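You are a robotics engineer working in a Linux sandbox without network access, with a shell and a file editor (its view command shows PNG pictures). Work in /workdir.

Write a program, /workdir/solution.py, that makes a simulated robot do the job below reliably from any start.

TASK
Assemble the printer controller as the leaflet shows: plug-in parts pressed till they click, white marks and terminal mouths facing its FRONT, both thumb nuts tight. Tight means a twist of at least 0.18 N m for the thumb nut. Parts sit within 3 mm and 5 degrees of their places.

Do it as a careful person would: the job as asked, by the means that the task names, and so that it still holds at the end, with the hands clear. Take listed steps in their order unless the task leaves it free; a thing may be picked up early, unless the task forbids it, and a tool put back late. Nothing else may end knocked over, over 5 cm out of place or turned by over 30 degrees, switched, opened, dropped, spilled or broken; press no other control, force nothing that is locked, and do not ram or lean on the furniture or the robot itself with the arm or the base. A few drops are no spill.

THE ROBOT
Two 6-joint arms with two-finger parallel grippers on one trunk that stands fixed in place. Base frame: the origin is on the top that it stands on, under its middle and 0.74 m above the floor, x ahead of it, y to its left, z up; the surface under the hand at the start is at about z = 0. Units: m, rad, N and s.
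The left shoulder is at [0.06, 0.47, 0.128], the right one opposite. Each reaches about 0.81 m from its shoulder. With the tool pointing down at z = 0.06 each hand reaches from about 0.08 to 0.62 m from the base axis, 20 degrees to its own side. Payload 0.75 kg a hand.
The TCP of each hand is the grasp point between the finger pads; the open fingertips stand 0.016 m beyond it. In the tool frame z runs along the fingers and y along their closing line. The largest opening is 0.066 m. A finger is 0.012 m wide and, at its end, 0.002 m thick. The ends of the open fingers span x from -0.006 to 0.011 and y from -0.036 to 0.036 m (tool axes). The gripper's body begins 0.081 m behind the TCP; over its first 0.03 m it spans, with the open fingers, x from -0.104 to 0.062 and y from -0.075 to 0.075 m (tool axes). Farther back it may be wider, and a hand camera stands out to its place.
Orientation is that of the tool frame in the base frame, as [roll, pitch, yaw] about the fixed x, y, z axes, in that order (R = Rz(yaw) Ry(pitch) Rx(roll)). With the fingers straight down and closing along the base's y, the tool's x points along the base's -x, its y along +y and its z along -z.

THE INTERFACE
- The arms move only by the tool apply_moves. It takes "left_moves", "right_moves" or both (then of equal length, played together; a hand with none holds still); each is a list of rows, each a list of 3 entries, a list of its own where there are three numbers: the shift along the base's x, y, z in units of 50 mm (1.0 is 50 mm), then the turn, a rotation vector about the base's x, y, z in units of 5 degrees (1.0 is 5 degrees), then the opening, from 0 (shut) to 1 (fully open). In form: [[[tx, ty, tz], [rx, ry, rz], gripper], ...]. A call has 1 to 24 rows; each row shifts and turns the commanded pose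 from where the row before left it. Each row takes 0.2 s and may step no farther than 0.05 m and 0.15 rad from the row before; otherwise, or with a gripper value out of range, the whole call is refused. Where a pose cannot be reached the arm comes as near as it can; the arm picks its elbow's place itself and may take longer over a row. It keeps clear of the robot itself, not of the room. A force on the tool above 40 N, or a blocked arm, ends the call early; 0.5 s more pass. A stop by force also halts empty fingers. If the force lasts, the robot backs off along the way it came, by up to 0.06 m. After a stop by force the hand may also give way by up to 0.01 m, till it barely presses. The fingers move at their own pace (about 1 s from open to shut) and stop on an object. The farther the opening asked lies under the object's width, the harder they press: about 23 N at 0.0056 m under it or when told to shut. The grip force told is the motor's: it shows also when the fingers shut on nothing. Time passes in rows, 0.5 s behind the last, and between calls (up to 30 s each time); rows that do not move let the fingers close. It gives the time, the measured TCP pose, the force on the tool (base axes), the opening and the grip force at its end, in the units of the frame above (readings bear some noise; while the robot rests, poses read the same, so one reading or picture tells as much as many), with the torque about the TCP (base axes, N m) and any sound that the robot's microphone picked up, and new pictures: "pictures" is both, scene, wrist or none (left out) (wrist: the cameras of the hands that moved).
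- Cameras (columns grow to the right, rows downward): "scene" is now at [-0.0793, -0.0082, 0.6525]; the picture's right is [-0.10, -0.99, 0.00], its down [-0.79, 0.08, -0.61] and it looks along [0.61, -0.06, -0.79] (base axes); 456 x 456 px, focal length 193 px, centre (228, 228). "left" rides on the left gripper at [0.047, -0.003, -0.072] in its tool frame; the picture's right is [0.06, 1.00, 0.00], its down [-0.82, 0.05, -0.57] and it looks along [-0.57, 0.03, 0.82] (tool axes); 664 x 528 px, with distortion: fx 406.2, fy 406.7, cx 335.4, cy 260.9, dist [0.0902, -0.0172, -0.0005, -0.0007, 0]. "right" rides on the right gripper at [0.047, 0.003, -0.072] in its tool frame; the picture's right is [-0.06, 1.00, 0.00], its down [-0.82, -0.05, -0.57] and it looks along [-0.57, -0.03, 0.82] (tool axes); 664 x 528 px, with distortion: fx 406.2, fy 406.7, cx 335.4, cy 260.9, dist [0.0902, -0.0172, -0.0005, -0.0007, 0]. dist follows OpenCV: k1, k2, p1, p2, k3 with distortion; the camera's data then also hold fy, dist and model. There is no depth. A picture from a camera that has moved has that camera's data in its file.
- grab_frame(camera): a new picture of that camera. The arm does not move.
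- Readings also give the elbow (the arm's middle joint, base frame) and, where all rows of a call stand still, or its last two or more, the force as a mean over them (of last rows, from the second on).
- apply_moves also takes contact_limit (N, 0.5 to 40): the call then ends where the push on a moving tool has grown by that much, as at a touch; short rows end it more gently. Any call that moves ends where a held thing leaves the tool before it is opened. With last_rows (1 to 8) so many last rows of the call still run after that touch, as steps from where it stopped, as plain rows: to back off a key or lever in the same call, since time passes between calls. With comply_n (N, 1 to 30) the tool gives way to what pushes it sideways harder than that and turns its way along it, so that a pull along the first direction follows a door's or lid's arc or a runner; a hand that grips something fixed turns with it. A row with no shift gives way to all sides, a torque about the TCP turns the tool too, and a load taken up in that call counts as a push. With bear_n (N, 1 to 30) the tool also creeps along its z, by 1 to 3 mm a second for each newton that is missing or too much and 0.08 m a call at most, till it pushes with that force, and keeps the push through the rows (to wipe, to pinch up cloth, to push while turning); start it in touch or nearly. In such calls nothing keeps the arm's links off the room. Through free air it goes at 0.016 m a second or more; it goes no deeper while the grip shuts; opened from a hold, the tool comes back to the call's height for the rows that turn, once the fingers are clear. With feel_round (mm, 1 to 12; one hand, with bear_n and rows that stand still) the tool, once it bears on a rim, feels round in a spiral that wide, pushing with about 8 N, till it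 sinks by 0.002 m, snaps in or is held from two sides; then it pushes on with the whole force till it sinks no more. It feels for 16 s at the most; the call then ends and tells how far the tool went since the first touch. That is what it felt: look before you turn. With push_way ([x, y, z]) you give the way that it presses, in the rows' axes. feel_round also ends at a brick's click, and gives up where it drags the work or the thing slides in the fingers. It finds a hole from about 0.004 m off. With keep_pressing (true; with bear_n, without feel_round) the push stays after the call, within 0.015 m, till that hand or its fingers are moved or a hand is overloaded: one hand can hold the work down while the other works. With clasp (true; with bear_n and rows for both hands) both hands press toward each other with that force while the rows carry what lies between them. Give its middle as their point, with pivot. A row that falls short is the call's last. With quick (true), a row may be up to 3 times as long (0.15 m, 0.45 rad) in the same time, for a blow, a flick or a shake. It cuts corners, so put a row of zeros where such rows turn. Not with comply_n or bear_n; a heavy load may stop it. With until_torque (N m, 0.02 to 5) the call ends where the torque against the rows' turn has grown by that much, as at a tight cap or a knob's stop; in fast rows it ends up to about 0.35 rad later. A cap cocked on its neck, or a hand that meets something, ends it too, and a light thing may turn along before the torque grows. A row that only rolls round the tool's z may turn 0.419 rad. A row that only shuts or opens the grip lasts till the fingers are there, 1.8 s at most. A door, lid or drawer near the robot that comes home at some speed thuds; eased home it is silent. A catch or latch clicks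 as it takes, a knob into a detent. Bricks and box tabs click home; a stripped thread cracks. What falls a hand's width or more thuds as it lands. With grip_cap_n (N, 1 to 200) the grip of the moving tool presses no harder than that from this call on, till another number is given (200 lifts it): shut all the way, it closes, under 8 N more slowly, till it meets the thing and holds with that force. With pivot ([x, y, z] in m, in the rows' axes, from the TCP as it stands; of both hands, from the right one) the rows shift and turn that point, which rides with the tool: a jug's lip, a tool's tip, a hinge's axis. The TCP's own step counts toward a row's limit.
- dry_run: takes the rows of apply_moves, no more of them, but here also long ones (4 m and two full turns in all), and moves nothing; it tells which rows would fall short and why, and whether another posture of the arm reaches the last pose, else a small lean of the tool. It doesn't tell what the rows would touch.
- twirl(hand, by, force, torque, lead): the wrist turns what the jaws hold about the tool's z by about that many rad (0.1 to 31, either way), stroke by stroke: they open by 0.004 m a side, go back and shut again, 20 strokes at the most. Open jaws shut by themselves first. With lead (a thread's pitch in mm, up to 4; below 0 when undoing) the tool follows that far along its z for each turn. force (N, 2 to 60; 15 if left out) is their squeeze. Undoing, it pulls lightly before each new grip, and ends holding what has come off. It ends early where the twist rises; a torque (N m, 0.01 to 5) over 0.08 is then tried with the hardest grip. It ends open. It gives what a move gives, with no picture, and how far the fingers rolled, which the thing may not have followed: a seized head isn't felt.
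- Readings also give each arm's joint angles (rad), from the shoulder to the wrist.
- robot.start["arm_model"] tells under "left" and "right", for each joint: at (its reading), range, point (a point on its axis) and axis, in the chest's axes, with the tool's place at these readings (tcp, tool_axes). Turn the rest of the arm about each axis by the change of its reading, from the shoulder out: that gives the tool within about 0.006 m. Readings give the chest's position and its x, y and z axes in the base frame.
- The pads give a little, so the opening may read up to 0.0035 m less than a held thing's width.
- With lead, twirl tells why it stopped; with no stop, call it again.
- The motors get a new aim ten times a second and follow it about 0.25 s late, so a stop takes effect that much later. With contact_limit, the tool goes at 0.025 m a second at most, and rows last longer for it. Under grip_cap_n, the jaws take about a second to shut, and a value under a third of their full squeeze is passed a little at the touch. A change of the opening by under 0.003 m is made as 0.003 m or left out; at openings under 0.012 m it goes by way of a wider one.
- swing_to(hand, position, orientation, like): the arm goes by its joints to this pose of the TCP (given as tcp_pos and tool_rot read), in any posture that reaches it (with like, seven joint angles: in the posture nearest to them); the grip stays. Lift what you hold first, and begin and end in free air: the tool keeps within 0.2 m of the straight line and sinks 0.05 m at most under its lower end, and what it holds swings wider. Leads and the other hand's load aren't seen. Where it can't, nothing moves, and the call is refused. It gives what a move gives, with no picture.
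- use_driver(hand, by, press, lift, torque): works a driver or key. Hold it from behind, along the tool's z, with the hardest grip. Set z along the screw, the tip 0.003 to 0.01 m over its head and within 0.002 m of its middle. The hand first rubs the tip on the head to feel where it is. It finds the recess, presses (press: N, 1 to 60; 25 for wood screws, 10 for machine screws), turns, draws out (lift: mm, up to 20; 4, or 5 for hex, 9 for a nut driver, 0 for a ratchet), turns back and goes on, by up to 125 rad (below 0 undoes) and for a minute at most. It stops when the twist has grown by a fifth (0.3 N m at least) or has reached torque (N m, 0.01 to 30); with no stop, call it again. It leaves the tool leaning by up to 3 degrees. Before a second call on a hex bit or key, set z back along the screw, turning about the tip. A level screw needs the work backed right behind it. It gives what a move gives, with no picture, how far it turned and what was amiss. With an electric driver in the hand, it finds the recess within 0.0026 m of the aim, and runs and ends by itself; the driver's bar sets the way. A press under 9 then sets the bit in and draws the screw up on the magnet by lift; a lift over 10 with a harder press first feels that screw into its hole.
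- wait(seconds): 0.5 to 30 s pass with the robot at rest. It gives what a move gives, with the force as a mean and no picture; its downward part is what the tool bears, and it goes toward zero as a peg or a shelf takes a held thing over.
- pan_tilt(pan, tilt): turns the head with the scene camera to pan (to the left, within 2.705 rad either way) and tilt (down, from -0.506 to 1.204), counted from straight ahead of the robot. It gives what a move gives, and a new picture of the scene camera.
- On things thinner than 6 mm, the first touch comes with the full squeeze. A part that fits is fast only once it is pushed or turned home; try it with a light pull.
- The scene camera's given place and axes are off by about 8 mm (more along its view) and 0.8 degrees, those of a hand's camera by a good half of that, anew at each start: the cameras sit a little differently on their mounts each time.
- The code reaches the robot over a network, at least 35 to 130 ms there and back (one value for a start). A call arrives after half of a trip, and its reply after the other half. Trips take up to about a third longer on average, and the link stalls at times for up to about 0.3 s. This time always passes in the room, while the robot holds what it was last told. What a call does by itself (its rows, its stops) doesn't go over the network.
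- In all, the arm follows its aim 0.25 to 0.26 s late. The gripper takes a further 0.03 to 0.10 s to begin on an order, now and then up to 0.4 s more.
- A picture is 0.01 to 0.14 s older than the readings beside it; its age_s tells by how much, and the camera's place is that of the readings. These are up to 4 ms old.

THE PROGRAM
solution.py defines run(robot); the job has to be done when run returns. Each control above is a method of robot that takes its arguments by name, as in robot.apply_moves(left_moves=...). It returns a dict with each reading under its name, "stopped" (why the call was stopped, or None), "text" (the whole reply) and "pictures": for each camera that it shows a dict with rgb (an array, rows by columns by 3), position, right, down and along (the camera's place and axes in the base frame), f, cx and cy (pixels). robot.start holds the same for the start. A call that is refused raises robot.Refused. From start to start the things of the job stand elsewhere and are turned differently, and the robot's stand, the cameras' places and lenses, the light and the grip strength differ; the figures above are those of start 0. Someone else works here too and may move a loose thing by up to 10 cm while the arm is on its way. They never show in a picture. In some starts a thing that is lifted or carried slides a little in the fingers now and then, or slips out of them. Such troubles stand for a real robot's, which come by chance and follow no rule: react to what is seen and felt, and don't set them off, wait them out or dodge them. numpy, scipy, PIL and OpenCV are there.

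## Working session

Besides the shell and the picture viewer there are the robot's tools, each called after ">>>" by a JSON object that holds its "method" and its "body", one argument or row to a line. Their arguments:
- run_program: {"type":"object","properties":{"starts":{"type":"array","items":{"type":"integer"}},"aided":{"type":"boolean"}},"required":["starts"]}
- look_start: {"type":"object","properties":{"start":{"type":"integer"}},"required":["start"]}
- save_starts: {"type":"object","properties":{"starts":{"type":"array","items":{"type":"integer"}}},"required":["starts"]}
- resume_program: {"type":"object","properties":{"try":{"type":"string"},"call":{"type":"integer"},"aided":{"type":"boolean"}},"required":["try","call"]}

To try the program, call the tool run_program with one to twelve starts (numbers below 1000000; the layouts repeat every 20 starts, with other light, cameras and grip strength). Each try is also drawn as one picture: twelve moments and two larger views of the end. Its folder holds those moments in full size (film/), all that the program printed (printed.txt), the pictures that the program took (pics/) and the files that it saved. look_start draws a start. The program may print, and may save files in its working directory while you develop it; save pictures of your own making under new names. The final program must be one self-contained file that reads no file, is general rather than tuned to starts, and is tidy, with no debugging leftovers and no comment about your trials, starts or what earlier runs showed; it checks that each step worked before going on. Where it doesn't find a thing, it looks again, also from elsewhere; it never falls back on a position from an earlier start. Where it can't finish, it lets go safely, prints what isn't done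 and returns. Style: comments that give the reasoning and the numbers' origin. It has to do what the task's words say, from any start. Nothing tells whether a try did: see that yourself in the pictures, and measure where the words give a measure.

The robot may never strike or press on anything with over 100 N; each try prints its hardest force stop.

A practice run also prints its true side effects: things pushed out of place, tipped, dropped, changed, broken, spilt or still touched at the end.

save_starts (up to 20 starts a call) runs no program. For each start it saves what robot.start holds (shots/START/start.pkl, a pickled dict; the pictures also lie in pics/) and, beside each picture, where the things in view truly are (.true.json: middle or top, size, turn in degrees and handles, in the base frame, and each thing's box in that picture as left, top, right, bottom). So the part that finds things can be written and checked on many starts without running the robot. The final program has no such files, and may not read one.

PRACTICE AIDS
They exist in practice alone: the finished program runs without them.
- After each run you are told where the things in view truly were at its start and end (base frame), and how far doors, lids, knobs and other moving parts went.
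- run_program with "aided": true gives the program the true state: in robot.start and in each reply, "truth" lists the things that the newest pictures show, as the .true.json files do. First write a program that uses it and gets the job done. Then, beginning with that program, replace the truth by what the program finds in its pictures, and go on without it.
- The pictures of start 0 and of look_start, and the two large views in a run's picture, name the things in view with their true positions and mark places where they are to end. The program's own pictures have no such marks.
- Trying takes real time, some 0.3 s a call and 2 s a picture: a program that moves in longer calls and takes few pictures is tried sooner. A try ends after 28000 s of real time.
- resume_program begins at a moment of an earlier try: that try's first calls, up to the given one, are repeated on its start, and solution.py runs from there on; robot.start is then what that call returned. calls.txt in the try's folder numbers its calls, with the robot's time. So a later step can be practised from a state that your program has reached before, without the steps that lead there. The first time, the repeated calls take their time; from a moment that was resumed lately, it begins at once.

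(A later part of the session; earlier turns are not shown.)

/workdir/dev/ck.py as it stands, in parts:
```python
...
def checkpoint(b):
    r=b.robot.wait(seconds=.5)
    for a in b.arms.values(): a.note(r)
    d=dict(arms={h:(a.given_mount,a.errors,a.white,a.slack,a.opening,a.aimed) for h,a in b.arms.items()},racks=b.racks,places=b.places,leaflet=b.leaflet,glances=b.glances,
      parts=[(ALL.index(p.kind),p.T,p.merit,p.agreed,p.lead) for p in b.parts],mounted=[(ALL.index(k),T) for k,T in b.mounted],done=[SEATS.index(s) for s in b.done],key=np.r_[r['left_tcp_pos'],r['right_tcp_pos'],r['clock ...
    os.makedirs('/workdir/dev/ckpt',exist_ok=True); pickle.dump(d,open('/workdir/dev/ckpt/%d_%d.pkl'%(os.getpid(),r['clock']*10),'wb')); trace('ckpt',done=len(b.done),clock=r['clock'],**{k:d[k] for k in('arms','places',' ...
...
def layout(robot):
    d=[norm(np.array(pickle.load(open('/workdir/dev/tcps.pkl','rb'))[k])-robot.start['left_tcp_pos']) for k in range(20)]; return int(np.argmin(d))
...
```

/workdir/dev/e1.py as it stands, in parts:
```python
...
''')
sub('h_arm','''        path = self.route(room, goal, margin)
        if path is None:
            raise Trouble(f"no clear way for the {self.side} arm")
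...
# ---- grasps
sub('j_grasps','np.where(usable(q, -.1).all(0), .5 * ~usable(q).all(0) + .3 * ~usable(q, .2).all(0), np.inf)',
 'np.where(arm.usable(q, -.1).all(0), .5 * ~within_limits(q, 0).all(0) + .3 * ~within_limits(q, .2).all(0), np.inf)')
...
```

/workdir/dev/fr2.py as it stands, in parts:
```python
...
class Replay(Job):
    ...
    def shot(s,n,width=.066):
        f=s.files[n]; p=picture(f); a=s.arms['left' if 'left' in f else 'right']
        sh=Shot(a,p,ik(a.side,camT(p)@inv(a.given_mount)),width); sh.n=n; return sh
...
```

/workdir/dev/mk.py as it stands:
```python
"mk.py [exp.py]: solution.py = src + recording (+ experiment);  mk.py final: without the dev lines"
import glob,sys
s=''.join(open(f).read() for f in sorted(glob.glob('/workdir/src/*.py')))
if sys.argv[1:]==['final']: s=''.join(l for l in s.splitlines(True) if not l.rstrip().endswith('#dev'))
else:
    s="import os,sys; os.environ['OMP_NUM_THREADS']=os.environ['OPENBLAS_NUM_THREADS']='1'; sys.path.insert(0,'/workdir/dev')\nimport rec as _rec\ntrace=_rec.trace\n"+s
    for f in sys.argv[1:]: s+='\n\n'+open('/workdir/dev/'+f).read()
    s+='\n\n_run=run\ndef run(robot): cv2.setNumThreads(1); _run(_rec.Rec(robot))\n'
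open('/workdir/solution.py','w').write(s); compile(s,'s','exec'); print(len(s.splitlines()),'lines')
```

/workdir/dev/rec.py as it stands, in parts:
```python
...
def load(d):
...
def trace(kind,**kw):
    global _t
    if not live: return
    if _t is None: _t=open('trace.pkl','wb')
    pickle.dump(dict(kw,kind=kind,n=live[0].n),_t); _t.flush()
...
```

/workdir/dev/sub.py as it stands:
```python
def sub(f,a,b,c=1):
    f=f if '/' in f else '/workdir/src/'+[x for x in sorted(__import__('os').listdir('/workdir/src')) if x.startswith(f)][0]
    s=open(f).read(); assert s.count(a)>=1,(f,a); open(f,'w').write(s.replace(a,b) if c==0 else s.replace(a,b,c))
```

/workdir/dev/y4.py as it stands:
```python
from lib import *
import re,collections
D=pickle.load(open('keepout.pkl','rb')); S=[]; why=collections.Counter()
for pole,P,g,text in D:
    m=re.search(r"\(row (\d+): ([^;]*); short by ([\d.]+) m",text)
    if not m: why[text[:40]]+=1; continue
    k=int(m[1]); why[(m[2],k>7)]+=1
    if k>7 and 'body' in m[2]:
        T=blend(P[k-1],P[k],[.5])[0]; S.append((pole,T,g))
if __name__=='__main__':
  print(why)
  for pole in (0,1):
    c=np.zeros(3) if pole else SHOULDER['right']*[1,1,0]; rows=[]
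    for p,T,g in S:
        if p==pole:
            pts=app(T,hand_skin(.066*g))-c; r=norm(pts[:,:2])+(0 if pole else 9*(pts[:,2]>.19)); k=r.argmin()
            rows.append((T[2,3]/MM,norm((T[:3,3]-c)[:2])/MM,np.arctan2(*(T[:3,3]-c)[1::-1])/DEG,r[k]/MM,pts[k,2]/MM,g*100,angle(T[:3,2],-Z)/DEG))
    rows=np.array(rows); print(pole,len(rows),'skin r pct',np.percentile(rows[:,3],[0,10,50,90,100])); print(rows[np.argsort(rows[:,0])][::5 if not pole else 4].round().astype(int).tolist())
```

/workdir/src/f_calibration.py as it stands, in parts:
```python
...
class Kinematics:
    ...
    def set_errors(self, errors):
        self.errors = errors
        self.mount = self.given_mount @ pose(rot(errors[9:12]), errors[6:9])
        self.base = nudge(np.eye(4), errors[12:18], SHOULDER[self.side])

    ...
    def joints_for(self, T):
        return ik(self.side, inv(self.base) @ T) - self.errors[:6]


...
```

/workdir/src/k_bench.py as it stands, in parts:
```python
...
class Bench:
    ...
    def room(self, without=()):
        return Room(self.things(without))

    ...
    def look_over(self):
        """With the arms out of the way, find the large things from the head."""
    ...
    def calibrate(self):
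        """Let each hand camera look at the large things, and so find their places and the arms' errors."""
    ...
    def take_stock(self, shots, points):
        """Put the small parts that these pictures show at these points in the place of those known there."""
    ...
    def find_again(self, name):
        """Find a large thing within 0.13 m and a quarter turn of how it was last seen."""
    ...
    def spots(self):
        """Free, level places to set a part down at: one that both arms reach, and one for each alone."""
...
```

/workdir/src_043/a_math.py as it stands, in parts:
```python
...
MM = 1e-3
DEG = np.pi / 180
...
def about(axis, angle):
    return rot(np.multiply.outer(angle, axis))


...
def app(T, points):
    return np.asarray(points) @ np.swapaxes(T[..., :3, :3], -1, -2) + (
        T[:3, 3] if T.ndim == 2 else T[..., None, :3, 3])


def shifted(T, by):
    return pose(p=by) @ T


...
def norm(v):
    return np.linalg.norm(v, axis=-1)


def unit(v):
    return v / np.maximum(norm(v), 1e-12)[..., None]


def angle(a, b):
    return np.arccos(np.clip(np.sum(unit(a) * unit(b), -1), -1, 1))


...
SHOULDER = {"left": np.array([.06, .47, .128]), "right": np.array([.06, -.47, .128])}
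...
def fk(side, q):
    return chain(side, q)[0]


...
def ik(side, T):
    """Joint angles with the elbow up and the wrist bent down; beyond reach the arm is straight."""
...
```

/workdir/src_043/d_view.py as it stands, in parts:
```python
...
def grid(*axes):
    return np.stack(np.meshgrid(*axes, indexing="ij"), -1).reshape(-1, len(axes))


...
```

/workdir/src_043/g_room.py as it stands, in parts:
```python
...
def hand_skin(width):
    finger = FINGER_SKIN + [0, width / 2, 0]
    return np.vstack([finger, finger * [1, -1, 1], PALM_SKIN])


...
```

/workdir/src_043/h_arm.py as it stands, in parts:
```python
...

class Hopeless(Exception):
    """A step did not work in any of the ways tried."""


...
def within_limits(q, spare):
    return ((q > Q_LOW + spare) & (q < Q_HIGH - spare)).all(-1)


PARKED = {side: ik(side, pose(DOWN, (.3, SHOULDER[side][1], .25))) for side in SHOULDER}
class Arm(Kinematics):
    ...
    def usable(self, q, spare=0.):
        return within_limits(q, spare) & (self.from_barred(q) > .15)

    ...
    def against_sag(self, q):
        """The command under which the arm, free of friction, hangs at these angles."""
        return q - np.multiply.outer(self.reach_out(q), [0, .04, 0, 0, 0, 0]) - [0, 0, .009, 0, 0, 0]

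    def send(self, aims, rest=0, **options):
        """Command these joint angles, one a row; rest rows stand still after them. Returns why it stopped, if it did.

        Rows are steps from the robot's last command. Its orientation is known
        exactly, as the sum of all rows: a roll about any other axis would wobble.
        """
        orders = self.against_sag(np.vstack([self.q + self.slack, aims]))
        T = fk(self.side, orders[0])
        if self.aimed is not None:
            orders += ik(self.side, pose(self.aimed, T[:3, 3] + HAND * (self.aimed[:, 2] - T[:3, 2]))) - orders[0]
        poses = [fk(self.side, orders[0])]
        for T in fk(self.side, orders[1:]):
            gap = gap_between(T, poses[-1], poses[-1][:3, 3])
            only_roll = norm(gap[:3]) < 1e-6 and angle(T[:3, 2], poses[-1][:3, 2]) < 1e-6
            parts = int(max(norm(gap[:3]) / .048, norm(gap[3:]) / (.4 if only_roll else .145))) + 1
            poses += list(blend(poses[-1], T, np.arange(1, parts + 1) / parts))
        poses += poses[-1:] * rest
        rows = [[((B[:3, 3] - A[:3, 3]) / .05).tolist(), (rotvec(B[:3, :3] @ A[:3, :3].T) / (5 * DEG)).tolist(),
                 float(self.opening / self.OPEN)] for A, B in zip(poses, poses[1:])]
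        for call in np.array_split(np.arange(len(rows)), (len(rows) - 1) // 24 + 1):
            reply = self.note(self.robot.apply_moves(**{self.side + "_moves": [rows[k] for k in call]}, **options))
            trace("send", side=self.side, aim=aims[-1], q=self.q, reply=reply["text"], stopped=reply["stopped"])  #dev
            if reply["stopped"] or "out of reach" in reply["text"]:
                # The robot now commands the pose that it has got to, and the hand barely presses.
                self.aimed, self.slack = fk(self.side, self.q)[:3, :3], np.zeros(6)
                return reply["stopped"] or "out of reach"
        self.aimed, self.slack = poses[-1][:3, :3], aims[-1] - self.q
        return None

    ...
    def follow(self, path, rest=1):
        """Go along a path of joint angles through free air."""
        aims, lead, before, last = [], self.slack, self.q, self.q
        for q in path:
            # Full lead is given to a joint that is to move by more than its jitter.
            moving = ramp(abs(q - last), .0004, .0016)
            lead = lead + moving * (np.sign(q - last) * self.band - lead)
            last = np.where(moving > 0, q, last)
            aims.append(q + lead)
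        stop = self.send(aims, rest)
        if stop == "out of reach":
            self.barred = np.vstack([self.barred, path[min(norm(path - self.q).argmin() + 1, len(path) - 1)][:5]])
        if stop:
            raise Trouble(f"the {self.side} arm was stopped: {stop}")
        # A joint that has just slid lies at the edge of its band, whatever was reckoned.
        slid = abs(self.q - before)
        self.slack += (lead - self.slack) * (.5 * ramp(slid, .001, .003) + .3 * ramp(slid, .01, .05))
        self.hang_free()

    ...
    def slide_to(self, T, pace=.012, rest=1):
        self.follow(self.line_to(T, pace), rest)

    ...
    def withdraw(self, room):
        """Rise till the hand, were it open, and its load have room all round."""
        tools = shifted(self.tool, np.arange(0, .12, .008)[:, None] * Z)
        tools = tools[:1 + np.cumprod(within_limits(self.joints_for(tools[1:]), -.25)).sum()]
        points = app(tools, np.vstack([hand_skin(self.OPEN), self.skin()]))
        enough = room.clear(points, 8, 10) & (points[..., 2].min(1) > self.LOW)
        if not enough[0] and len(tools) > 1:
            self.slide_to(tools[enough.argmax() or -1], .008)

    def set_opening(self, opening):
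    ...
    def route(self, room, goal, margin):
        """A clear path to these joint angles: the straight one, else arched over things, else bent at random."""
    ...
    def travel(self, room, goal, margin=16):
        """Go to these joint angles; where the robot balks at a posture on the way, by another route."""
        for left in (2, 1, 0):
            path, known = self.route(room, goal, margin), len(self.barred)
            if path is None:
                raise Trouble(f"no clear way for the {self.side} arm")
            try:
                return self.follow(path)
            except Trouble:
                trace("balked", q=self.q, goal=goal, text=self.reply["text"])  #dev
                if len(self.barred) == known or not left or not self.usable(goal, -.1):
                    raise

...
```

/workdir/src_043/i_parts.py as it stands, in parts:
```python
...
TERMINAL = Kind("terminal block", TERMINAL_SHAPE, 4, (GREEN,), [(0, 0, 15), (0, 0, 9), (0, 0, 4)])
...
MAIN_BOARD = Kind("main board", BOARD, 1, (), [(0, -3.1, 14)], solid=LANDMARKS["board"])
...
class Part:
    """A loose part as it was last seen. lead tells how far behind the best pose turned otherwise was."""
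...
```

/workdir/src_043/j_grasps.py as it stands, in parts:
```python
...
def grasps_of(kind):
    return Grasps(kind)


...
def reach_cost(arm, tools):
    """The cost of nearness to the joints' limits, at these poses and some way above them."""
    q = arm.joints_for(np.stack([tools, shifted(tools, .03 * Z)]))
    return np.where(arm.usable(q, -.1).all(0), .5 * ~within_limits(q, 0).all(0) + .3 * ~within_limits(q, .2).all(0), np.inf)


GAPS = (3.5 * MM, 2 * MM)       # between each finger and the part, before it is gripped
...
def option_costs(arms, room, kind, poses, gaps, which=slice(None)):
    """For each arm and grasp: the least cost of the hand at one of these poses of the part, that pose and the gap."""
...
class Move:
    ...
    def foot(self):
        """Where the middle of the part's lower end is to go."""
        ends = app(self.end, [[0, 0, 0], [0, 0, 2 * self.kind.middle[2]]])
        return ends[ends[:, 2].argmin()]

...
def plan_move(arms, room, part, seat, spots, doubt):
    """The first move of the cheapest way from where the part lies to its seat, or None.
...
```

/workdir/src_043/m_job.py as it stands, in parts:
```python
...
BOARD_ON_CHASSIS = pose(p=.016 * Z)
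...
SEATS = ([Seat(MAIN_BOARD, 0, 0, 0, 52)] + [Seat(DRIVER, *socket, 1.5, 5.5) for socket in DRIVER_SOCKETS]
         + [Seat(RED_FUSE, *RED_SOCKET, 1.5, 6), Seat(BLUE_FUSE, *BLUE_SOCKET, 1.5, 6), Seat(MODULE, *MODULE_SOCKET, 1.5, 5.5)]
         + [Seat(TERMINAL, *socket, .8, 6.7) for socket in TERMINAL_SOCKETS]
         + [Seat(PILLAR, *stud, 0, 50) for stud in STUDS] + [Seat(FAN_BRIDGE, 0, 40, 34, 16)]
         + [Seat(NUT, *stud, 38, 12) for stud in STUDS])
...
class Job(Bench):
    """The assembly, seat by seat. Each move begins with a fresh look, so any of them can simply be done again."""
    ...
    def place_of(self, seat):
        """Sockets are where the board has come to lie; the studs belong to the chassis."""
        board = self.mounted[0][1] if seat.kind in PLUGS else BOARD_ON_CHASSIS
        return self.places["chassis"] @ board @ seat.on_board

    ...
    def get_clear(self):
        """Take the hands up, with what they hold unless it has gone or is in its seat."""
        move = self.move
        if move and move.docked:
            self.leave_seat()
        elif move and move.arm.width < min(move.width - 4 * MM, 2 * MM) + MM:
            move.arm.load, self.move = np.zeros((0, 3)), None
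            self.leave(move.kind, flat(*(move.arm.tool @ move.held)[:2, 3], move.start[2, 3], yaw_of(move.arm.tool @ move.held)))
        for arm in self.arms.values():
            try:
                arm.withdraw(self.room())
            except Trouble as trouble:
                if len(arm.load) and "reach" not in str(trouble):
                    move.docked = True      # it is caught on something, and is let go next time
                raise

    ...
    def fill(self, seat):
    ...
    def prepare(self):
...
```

```bash
cd /workdir/dev; python - <<'E'
from lib import *
L=load('045_start312')
for r in (L[0],L[-2]): print([l for l in r['text'].splitlines() if 'reach' in l or 'short' in l], r['stopped'])
from y4 import *
c=SHOULDER['right']*[1,1,0]
B=np.array([T for p,T,g in S if not p and T[2,3]<.075]); B[:,:3,3]-=c
sk=hand_skin(.066); pts=app(B,sk); r=norm(pts[...,:2])+9*(pts[...,2]>.09); k=r.argmin(1); p=pts[np.arange(len(k)),k]
rows=np.c_[np.arctan2(p[:,1],p[:,0])/DEG,r.min(1)/MM,p[:,2]/MM,sk[k,2]/MM]; rows=rows[rows[:,2]<80]; print(rows[np.argsort(rows[:,0])].round().astype(int).tolist())
import json
for s in range(20):
    fs=glob.glob('/workdir/shots/*/pics/*.true.json'); near=set()
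    for f in fs:
        if int(f.split('/')[3])%20==s:
            d=json.load(open(f)); d=d if isinstance(d,list) else list(d.values())[0]
            for t in d:
                if 'centre' in t and norm(np.array(t['centre'][:2])-c[:2])<.165: near.add((t['name'],round(t['centre'][0],3),round(t['centre'][1],3),round(norm(np.array(t['centre'][:2])-c[:2])/MM)))
    if near: print(s,near)
E
ls ../runs | grep -E "start(12|32|52|72|112)$"
```

```text
[] None
["right hand out of reach, approached as far as the arm can: row 1 (row 1: the arm would meet the robot's body; short by 0.007 m and 0.0 rad)"] None
[[-3, 99, 56, -33], [17, 110, 42, 16], [19, 117, 59, 16], [22, 112, 64, 16], [23, 112, 56, -33], [23, 106, 75, -33], [24, 97, 79, -62], [28, 114, 45, -33], [28, 110, 61, -33], [31, 117, 31, 16], [35, 115, 43, 16], [35, 111, 16, 16], [35, 100, 77, -62], [36, 113, 46, 16], [41, 111, 67, -33], [41, 114, 58, 16], [43, 118, 54, 16], [44, 109, 42, -33], [44, 115, 63, 16], [45, 116, 54, 16], [45, 116, 26, 16], [46, 110, -14, 16], [47, 106, 79, -33], [47, 116, 62, 16], [48, 105, 69, -33], [48, 112, 34, 9], [49, 107, 9, 16], [50, 109, 22, 16], [50, 114, 46, 2], [52, 114, 42, 16], [55, 109, 66, -33], [56, 111, 74, -33], [56, 98, 72, -62], [57, 105, 2, 16], [61, 105, 56, 16], [61, 103, 26, 16], [62, 109, 53, 16], [64, 104, 52, 16], [64, 103, 20, 16], [65, 106, 76, -33], [66, 94, 73, -33], [72, 100, 25, 16], [73, 97, 19, 16], [75, 94, 79, -33], [75, 98, 38, 16], [76, 94, 50, -33], [76, 101, 41, 16], [78, 103, 71, -33], [78, 100, 59, 16], [80, 104, 47, 16], [80, 104, 75, -33], [82, 104, 36, 16], [82, 102, 51, 16], [82, 100, 70, -33], [83, 104, 31, 16], [89, 108, 52, 0], [97, 107, 77, -88], [102, 114, 80, 16], [103, 106, 79, -33], [103, 110, 43, 16], [110, 111, 70, 16], [110, 113, 70, 16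], [114, 110, 78, -12], [116, 107, 71, -33], [121, 117, 64, 16], [133, 113, 65, 16]]
026_start12
027_start12
028_start12
030_start32
034_start52
035_start52
037_start52
038_start72
042_start52Traceback (most recent call last):
  File "<stdin>", line 15, in <module>
TypeError: 'float' object is not iterable
```

```bash
cd /workdir/dev; cat >> fr2.py <<'E'
def cached(d):
    b=Replay(d); A,b.places,b.rough,b.leaflet=pickle.load(open('/tmp/c%s.pkl'%d,'rb'))
    for h,(e,w) in A.items(): b.arms[h].set_errors(e); b.arms[h].white=w
    return b
E
cat > y7.py <<'E'
from fr2 import *
b=cached('043_start312'); a=b.right; c=SHOULDER['right']*[1,1,0]; print((a.errors[:6]/DEG).round(1))
pts=grid(*[np.arange(-.02,.02,.003)]*2,[0])+[.151,-.384,0]; b.take_stock([b.shot(n) for n in (783,786,788)],pts); part=b.parts[0]; print(part.middle/MM,part.T)
pickle.dump(part.T,open('/tmp/t312.pkl','wb'))
G=grasps_of(TERMINAL); room=b.room([part]); cost=option_costs([a],room,TERMINAL,part.T[None],GAPS).min((0,1,2)); ok=np.flatnonzero(np.isfinite(cost)); rows=[]
for g in ok:
    T=part.T@G.tools[g]; R=fk('right',a.against_sag(a.joints_for(T))); p=app(R,hand_skin(G.widths[g]))-c; r=norm(p[:,:2])+9*(p[:,2]>.09); k=r.argmin(); p2=app(T,hand_skin(G.widths[g])[k])-c
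    rows.append((r[k]/MM,p[k,2]/MM,norm(p2[:2])/MM,p2[2]/MM,angle(T[:3,2],-Z)/DEG,G.widths[g]/MM,G.areas[g],10*(cost[g]+G.costs[g])))
rows=np.array(rows); print(len(rows)); print(rows[np.argsort(-rows[:,0])][:60:3].round().astype(int).tolist()); print(rows[np.argsort(rows[:,-1])][:5].round().astype(int).tolist())
E
python y7.py
```

```text
[ 0.8 -0.1 -0.5  1.1 -3.6 -3.7]
[ 161.62 -381.46    6.94] [[-0.66  0.    0.75  0.15]
 [ 0.75  0.    0.66 -0.39]
 [ 0.    1.   -0.    0.01]
 [ 0.    0.    0.    1.  ]]
6
[[120, 20, 127, 12, 30, 18, 55, 25], [117, 23, 123, 12, 38, 18, 42, 22]]
[[115, 20, 122, 12, 30, 18, 30, 16], [119, 18, 127, 11, 23, 18, 46, 17], [117, 23, 123, 12, 38, 18, 42, 22], [117, 19, 124, 10, 30, 18, 57, 25], [120, 20, 127, 12, 30, 18, 55, 25]]
```

```bash
cd /workdir/dev; cat > e.py <<'E'
from sub import sub
sub('h_arm','''class Hopeless(Exception):''','''class Balked(Trouble):
    """The robot would not go to a posture."""


class Hopeless(Exception):''')
sub('h_arm','''    def send(self, aims, rest=0, **options):''','''    def into_foot(self, q, points):
        """How far these points of the hand would reach into the room that the robot keeps round the arm's foot.

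        By dry runs that is a square of 0.204 m, turned outward by 12 degrees, with its corners cut at 0.119 m from the axis.
        """
        points = app(fk(self.side, self.against_sag(q)), points) * [1, np.sign(SHOULDER[self.side][1]), 1]
        out = (points - SHOULDER["left"]) @ about(Z, 12 * DEG)[:, :2]
        return (np.minimum(.102 - abs(out).max(-1), .119 - norm(out)) * (points[..., 2] < .075)).max(-1, initial=0)

    def shy_of_foot(self, aims):
        """These commands, moved outward as far as it takes for the robot to accept them."""
        tools, depth = fk(self.side, aims), self.into_foot(aims, hand_skin(max(self.width, self.opening)))
        out = unit((tools[:, :3, 3] - SHOULDER[self.side]) * [1, 1, 0])
        return aims + (ik(self.side, shifted(tools, depth[:, None] * out)) - ik(self.side, tools))

    def send(self, aims, rest=0, **options):''')
sub('h_arm','''        orders = self.against_sag(np.vstack([self.q + self.slack, aims]))
''','''        aims = self.shy_of_foot(np.array(aims))
        orders = self.against_sag(np.vstack([self.q + self.slack, aims]))
''')
sub('h_arm','''len(path) - 1)][:5]])
''','''len(path) - 1)][:5]])
            raise Balked(f"the {self.side} arm does not get there")
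''')
sub('h_arm','''            self.slide_to(tools[enough.argmax() or -1], .008)
''','''            top = tools[enough.argmax() or -1]
            try:
                self.slide_to(top, .008)
            except Balked:      # the middle of the arm's half of the table lies away from all its limits
                aside = unit(([.3, SHOULDER[self.side][1] / 2, 0] - top[:3, 3]) * [1, 1, 0])
                self.slide_to(shifted(top, (top - self.tool)[2, 3] * aside), .008)
''')
sub('h_arm','''            path, known = self.route(room, goal, margin), len(self.barred)
''','''            path = self.route(room, goal, margin)
''')
sub('h_arm','''            except Trouble:
                if len(self.barred) == known or not left or not self.usable(goal, -.1):
''','''            except Balked:
                if not left or not self.usable(goal, -.1):
''')
sub('m_job','''"reach" not in str(trouble)''','''not isinstance(trouble, Balked)''')
sub('j_grasps','''    """The cost of nearness to the joints' limits, at these poses and some way above them."""
''','''    """The cost of nearness to the joints' limits and to the arm's foot, at these poses and some way above them."""
''')
sub('j_grasps','''    return np.where(arm.usable(q, -.1).all(0), .5 * ~within_limits(q, 0).all(0) + .3 * ~within_limits(q, .2).all(0), np.inf)
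''','''    cost = .5 * ~within_limits(q, 0).all(0) + .3 * ~within_limits(q, .2).all(0)
    near = norm((tools[:, :3, 3] - SHOULDER[arm.side])[:, :2]) < .17
    if near.any():
        cost[near] += .25 * arm.into_foot(q[0, near], hand_skin(.02)[::7]) / MM
    return np.where(arm.usable(q, -.1).all(0), cost, np.inf)
''')
E
python e.py; cat > y8.py <<'E'
from fr2 import *
from y4 import S
b=cached('043_start312'); a=b.right
B=np.array([T for p,T,g in S if not p and T[2,3]<.075]); q=ik('right',B); q=q+(q-a.against_sag(q)); d=a.into_foot(q,hand_skin(.066))/MM; print('depth at the limit',np.percentile(d,[0,25,50,75,90,100]))
part=Part(TERMINAL,pickle.load(open('/tmp/t312.pkl','rb'))); b.parts=[part]; b.mounted=[(MAIN_BOARD,BOARD_ON_CHASSIS)]; t=time.time()
m=plan_move(list(b.arms.values()),b.room([part]),part,b.place_of(SEATS[10]),b.spots(),0); print(m.cost,m.final,m.width,m.gap,time.time()-t)
T=m.start@m.grasp; a.width=a.opening=.025; q=a.joints_for(shifted(T,np.arange(0,.08,.01)[:,None]*Z)); print(a.into_foot(q,hand_skin(.025))/MM)
q=a.joints_for(shifted(T,np.arange(0,.08,.01)[:,None]*Z-[.005,.005,0])); t=time.time(); print(a.into_foot(q,hand_skin(.025))/MM,a.into_foot(a.shy_of_foot(q),hand_skin(.025))/MM,time.time()-t)
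print(abs(a.shy_of_foot(PARKED['right'][None])-PARKED['right']).max(), b.left.into_foot(q*[-1,1,1,-1,1,-1],hand_skin(.025))/MM)
E
python y8.py; cat x9.py
```

```text
depth at the limit [ 0.    0.    2.73  6.22  8.72 11.99]
9.064176087172651 False 0.01755 0.0035 2.0602493286132812
[ 3.5  3.6  3.7  3.8  3.9  4.  -0.  -0. ]
[10.45 10.54 10.64 10.74 10.83 10.93  2.57 -0.  ] [ 0.03  0.04  0.04  0.04  0.04  0.05  0.01 -0.  ] 0.0034787654876708984
0.0 [10.45 10.54 10.64 10.74 10.83 10.93  2.57 -0.  ]
def run(robot):
    Job(robot).prepare()Traceback (most recent call last):
  File "/workdir/dev/e.py", line 42, in <module>
    sub('h_arm','''            except Trouble:
    ~~~^^^^^^^^^^^^^^^^^^^^^^^^^^^^^^^^^^^^^^^
                    if len(self.barred) == known or not left or not self.usable(goal, -.1):
                    ^^^^^^^^^^^^^^^^^^^^^^^^^^^^^^^^^^^^^^^^^^^^^^^^^^^^^^^^^^^^^^^^^^^^^^^
    ''','''            except Balked:
    ^^^^^^^^^^^^^^^^^^^^^^^^^^^^^^^^^
                    if not left or not self.usable(goal, -.1):
                    ^^^^^^^^^^^^^^^^^^^^^^^^^^^^^^^^^^^^^^^^^^
    ''')
    ^^^^
  File "/workdir/dev/sub.py", line 3, in sub
    s=open(f).read(); assert s.count(a)>=1,(f,a); open(f,'w').write(s.replace(a,b) if c==0 else s.replace(a,b,c))
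                             ^^^^^^^^^^^^^
AssertionError: ('/workdir/src/h_arm.py', '            except Trouble:\n                if len(self.barred) == known or not left or not self.usable(goal, -.1):\n')
```

```bash
cd /workdir/dev; grep -n -A16 "def travel" ../src/h_arm.py;  grep -n -B3 -A6 "raise Balked" ../src/h_arm.py
```

```text
287:    def travel(self, room, goal, margin=16):
288-        """Go to these joint angles; where the robot balks at a posture on the way, by another route."""
289-        for left in (2, 1, 0):
290-            path = self.route(room, goal, margin)
291-            if path is None:
292-                raise Trouble(f"no clear way for the {self.side} arm")
293-            try:
294-                return self.follow(path)
295-            except Trouble:
296-                trace("balked", q=self.q, goal=goal, text=self.reply["text"])  #dev
297-                if len(self.barred) == known or not left or not self.usable(goal, -.1):
298-                    raise
299-
300-    def look_from(self, room, postures, margin):
301-        """Pictures from these postures, the nearest first; those that cannot be got to are left out."""
302-        postures, shots = list(postures), []
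303-        while postures:
146-        stop = self.send(aims, rest)
147-        if stop == "out of reach":
148-            self.barred = np.vstack([self.barred, path[min(norm(path - self.q).argmin() + 1, len(path) - 1)][:5]])
149:            raise Balked(f"the {self.side} arm does not get there")
150-        if stop:
151-            raise Trouble(f"the {self.side} arm was stopped: {stop}")
152-        # A joint that has just slid lies at the edge of its band, whatever was reckoned.
153-        slid = abs(self.q - before)
154-        self.slack += (lead - self.slack) * (.5 * ramp(slid, .001, .003) + .3 * ramp(slid, .01, .05))
155-        self.hang_free()
```

```bash
cd /workdir/dev; cat > e.py <<'E'
from sub import sub
sub('h_arm','''            except Trouble:
                trace("balked"''','''            except Balked:
                trace("balked"''')
sub('h_arm','''len(self.barred) == known or not left''','''not left''')
sub('h_arm','''< .075)).max''','''< .085)).max''')
sub('m_job','''"reach" not in str(trouble)''','''not isinstance(trouble, Balked)''')
sub('j_grasps','''    """The cost of nearness to the joints' limits, at these poses and some way above them."""
''','''    """The cost of nearness to the joints' limits and to the arm's foot, at these poses and some way above them."""
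''')
sub('j_grasps','''    return np.where(arm.usable(q, -.1).all(0), .5 * ~within_limits(q, 0).all(0) + .3 * ~within_limits(q, .2).all(0), np.inf)
''','''    cost = .5 * ~within_limits(q, 0).all(0) + .3 * ~within_limits(q, .2).all(0)
    near = norm((tools[:, :3, 3] - SHOULDER[arm.side])[:, :2]) < .17
    if near.any():
        cost[near] += .25 * arm.into_foot(q[0, near], hand_skin(.02)[::7]) / MM
    return np.where(arm.usable(q, -.1).all(0), cost, np.inf)
''')
E
python e.py; python y8.py; cat > x12.py <<'E'
def run(robot):
    if layout(robot)==12:
        class J(Job):
            def urgency(s,part): return Job.urgency(s,part)+3*(norm((part.middle-SHOULDER['right'])[:2])<.15)
        b=J(robot); robot.cap=(1200,Cap)
        try:
            b.prepare(); checkpoint(b)
            for k in (0,9): trace('seat',k=k,name=SEATS[k].kind.name); b.fill(SEATS[k]); checkpoint(b)
        except Cap: print('capped')
        return
    b=Job(robot)
    for k in range(2):
        try: b.look_over(); b.calibrate(); b.find_again('chassis'); return
        except Trouble as e: print(e); b.setbacks+=1
E
python - <<'E'
from lib import *
T=pickle.load(open('tcps.pkl','rb'))
for s in (312,319,301):
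    r=pickle.load(open('/workdir/shots/%d/start.pkl'%s,'rb')); d=[norm(np.array(T[k])-r['left_tcp_pos']) for k in range(20)]; print(s,np.argmin(d),np.sort(d)[:2]/MM)
E
python mk.py ck.py x12.py
```

```text
depth at the limit [ 0.    1.82  4.77  7.49 10.17 22.13]
9.065786096775728 False 0.01755 0.0035 2.1250109672546387
[ 0.04  0.14  0.23  0.33  0.44  0.54  0.64 -0.  ]
[7.   7.09 7.18 7.28 7.38 7.48 7.58 2.89] [0.02 0.02 0.02 0.02 0.02 0.02 0.02 0.01] 0.003371000289916992
0.0 [7.   7.09 7.18 7.28 7.38 7.48 7.58 2.89]
312 6 [4.01 5.73]
319 18 [1.18 3.29]
301 1 [0.24 0.73]
2814 lines
```

```bash
cd /workdir/dev; python - <<'E'
s=open('x12.py').read()
s=s.replace("if layout(robot)==12:","if sum(norm(np.array([(.151,-.384),(.069,-.124),(.149,-.324),(.239,-.147),(.416,-.385),(.433,-.33)])-t['centre'][:2]).min()<.004 for t in robot.start['truth'] if 'centre' in t)>1:")
open('x12.py','w').write(s)
E
python mk.py ck.py x12.py
```

```text
2814 lines
```

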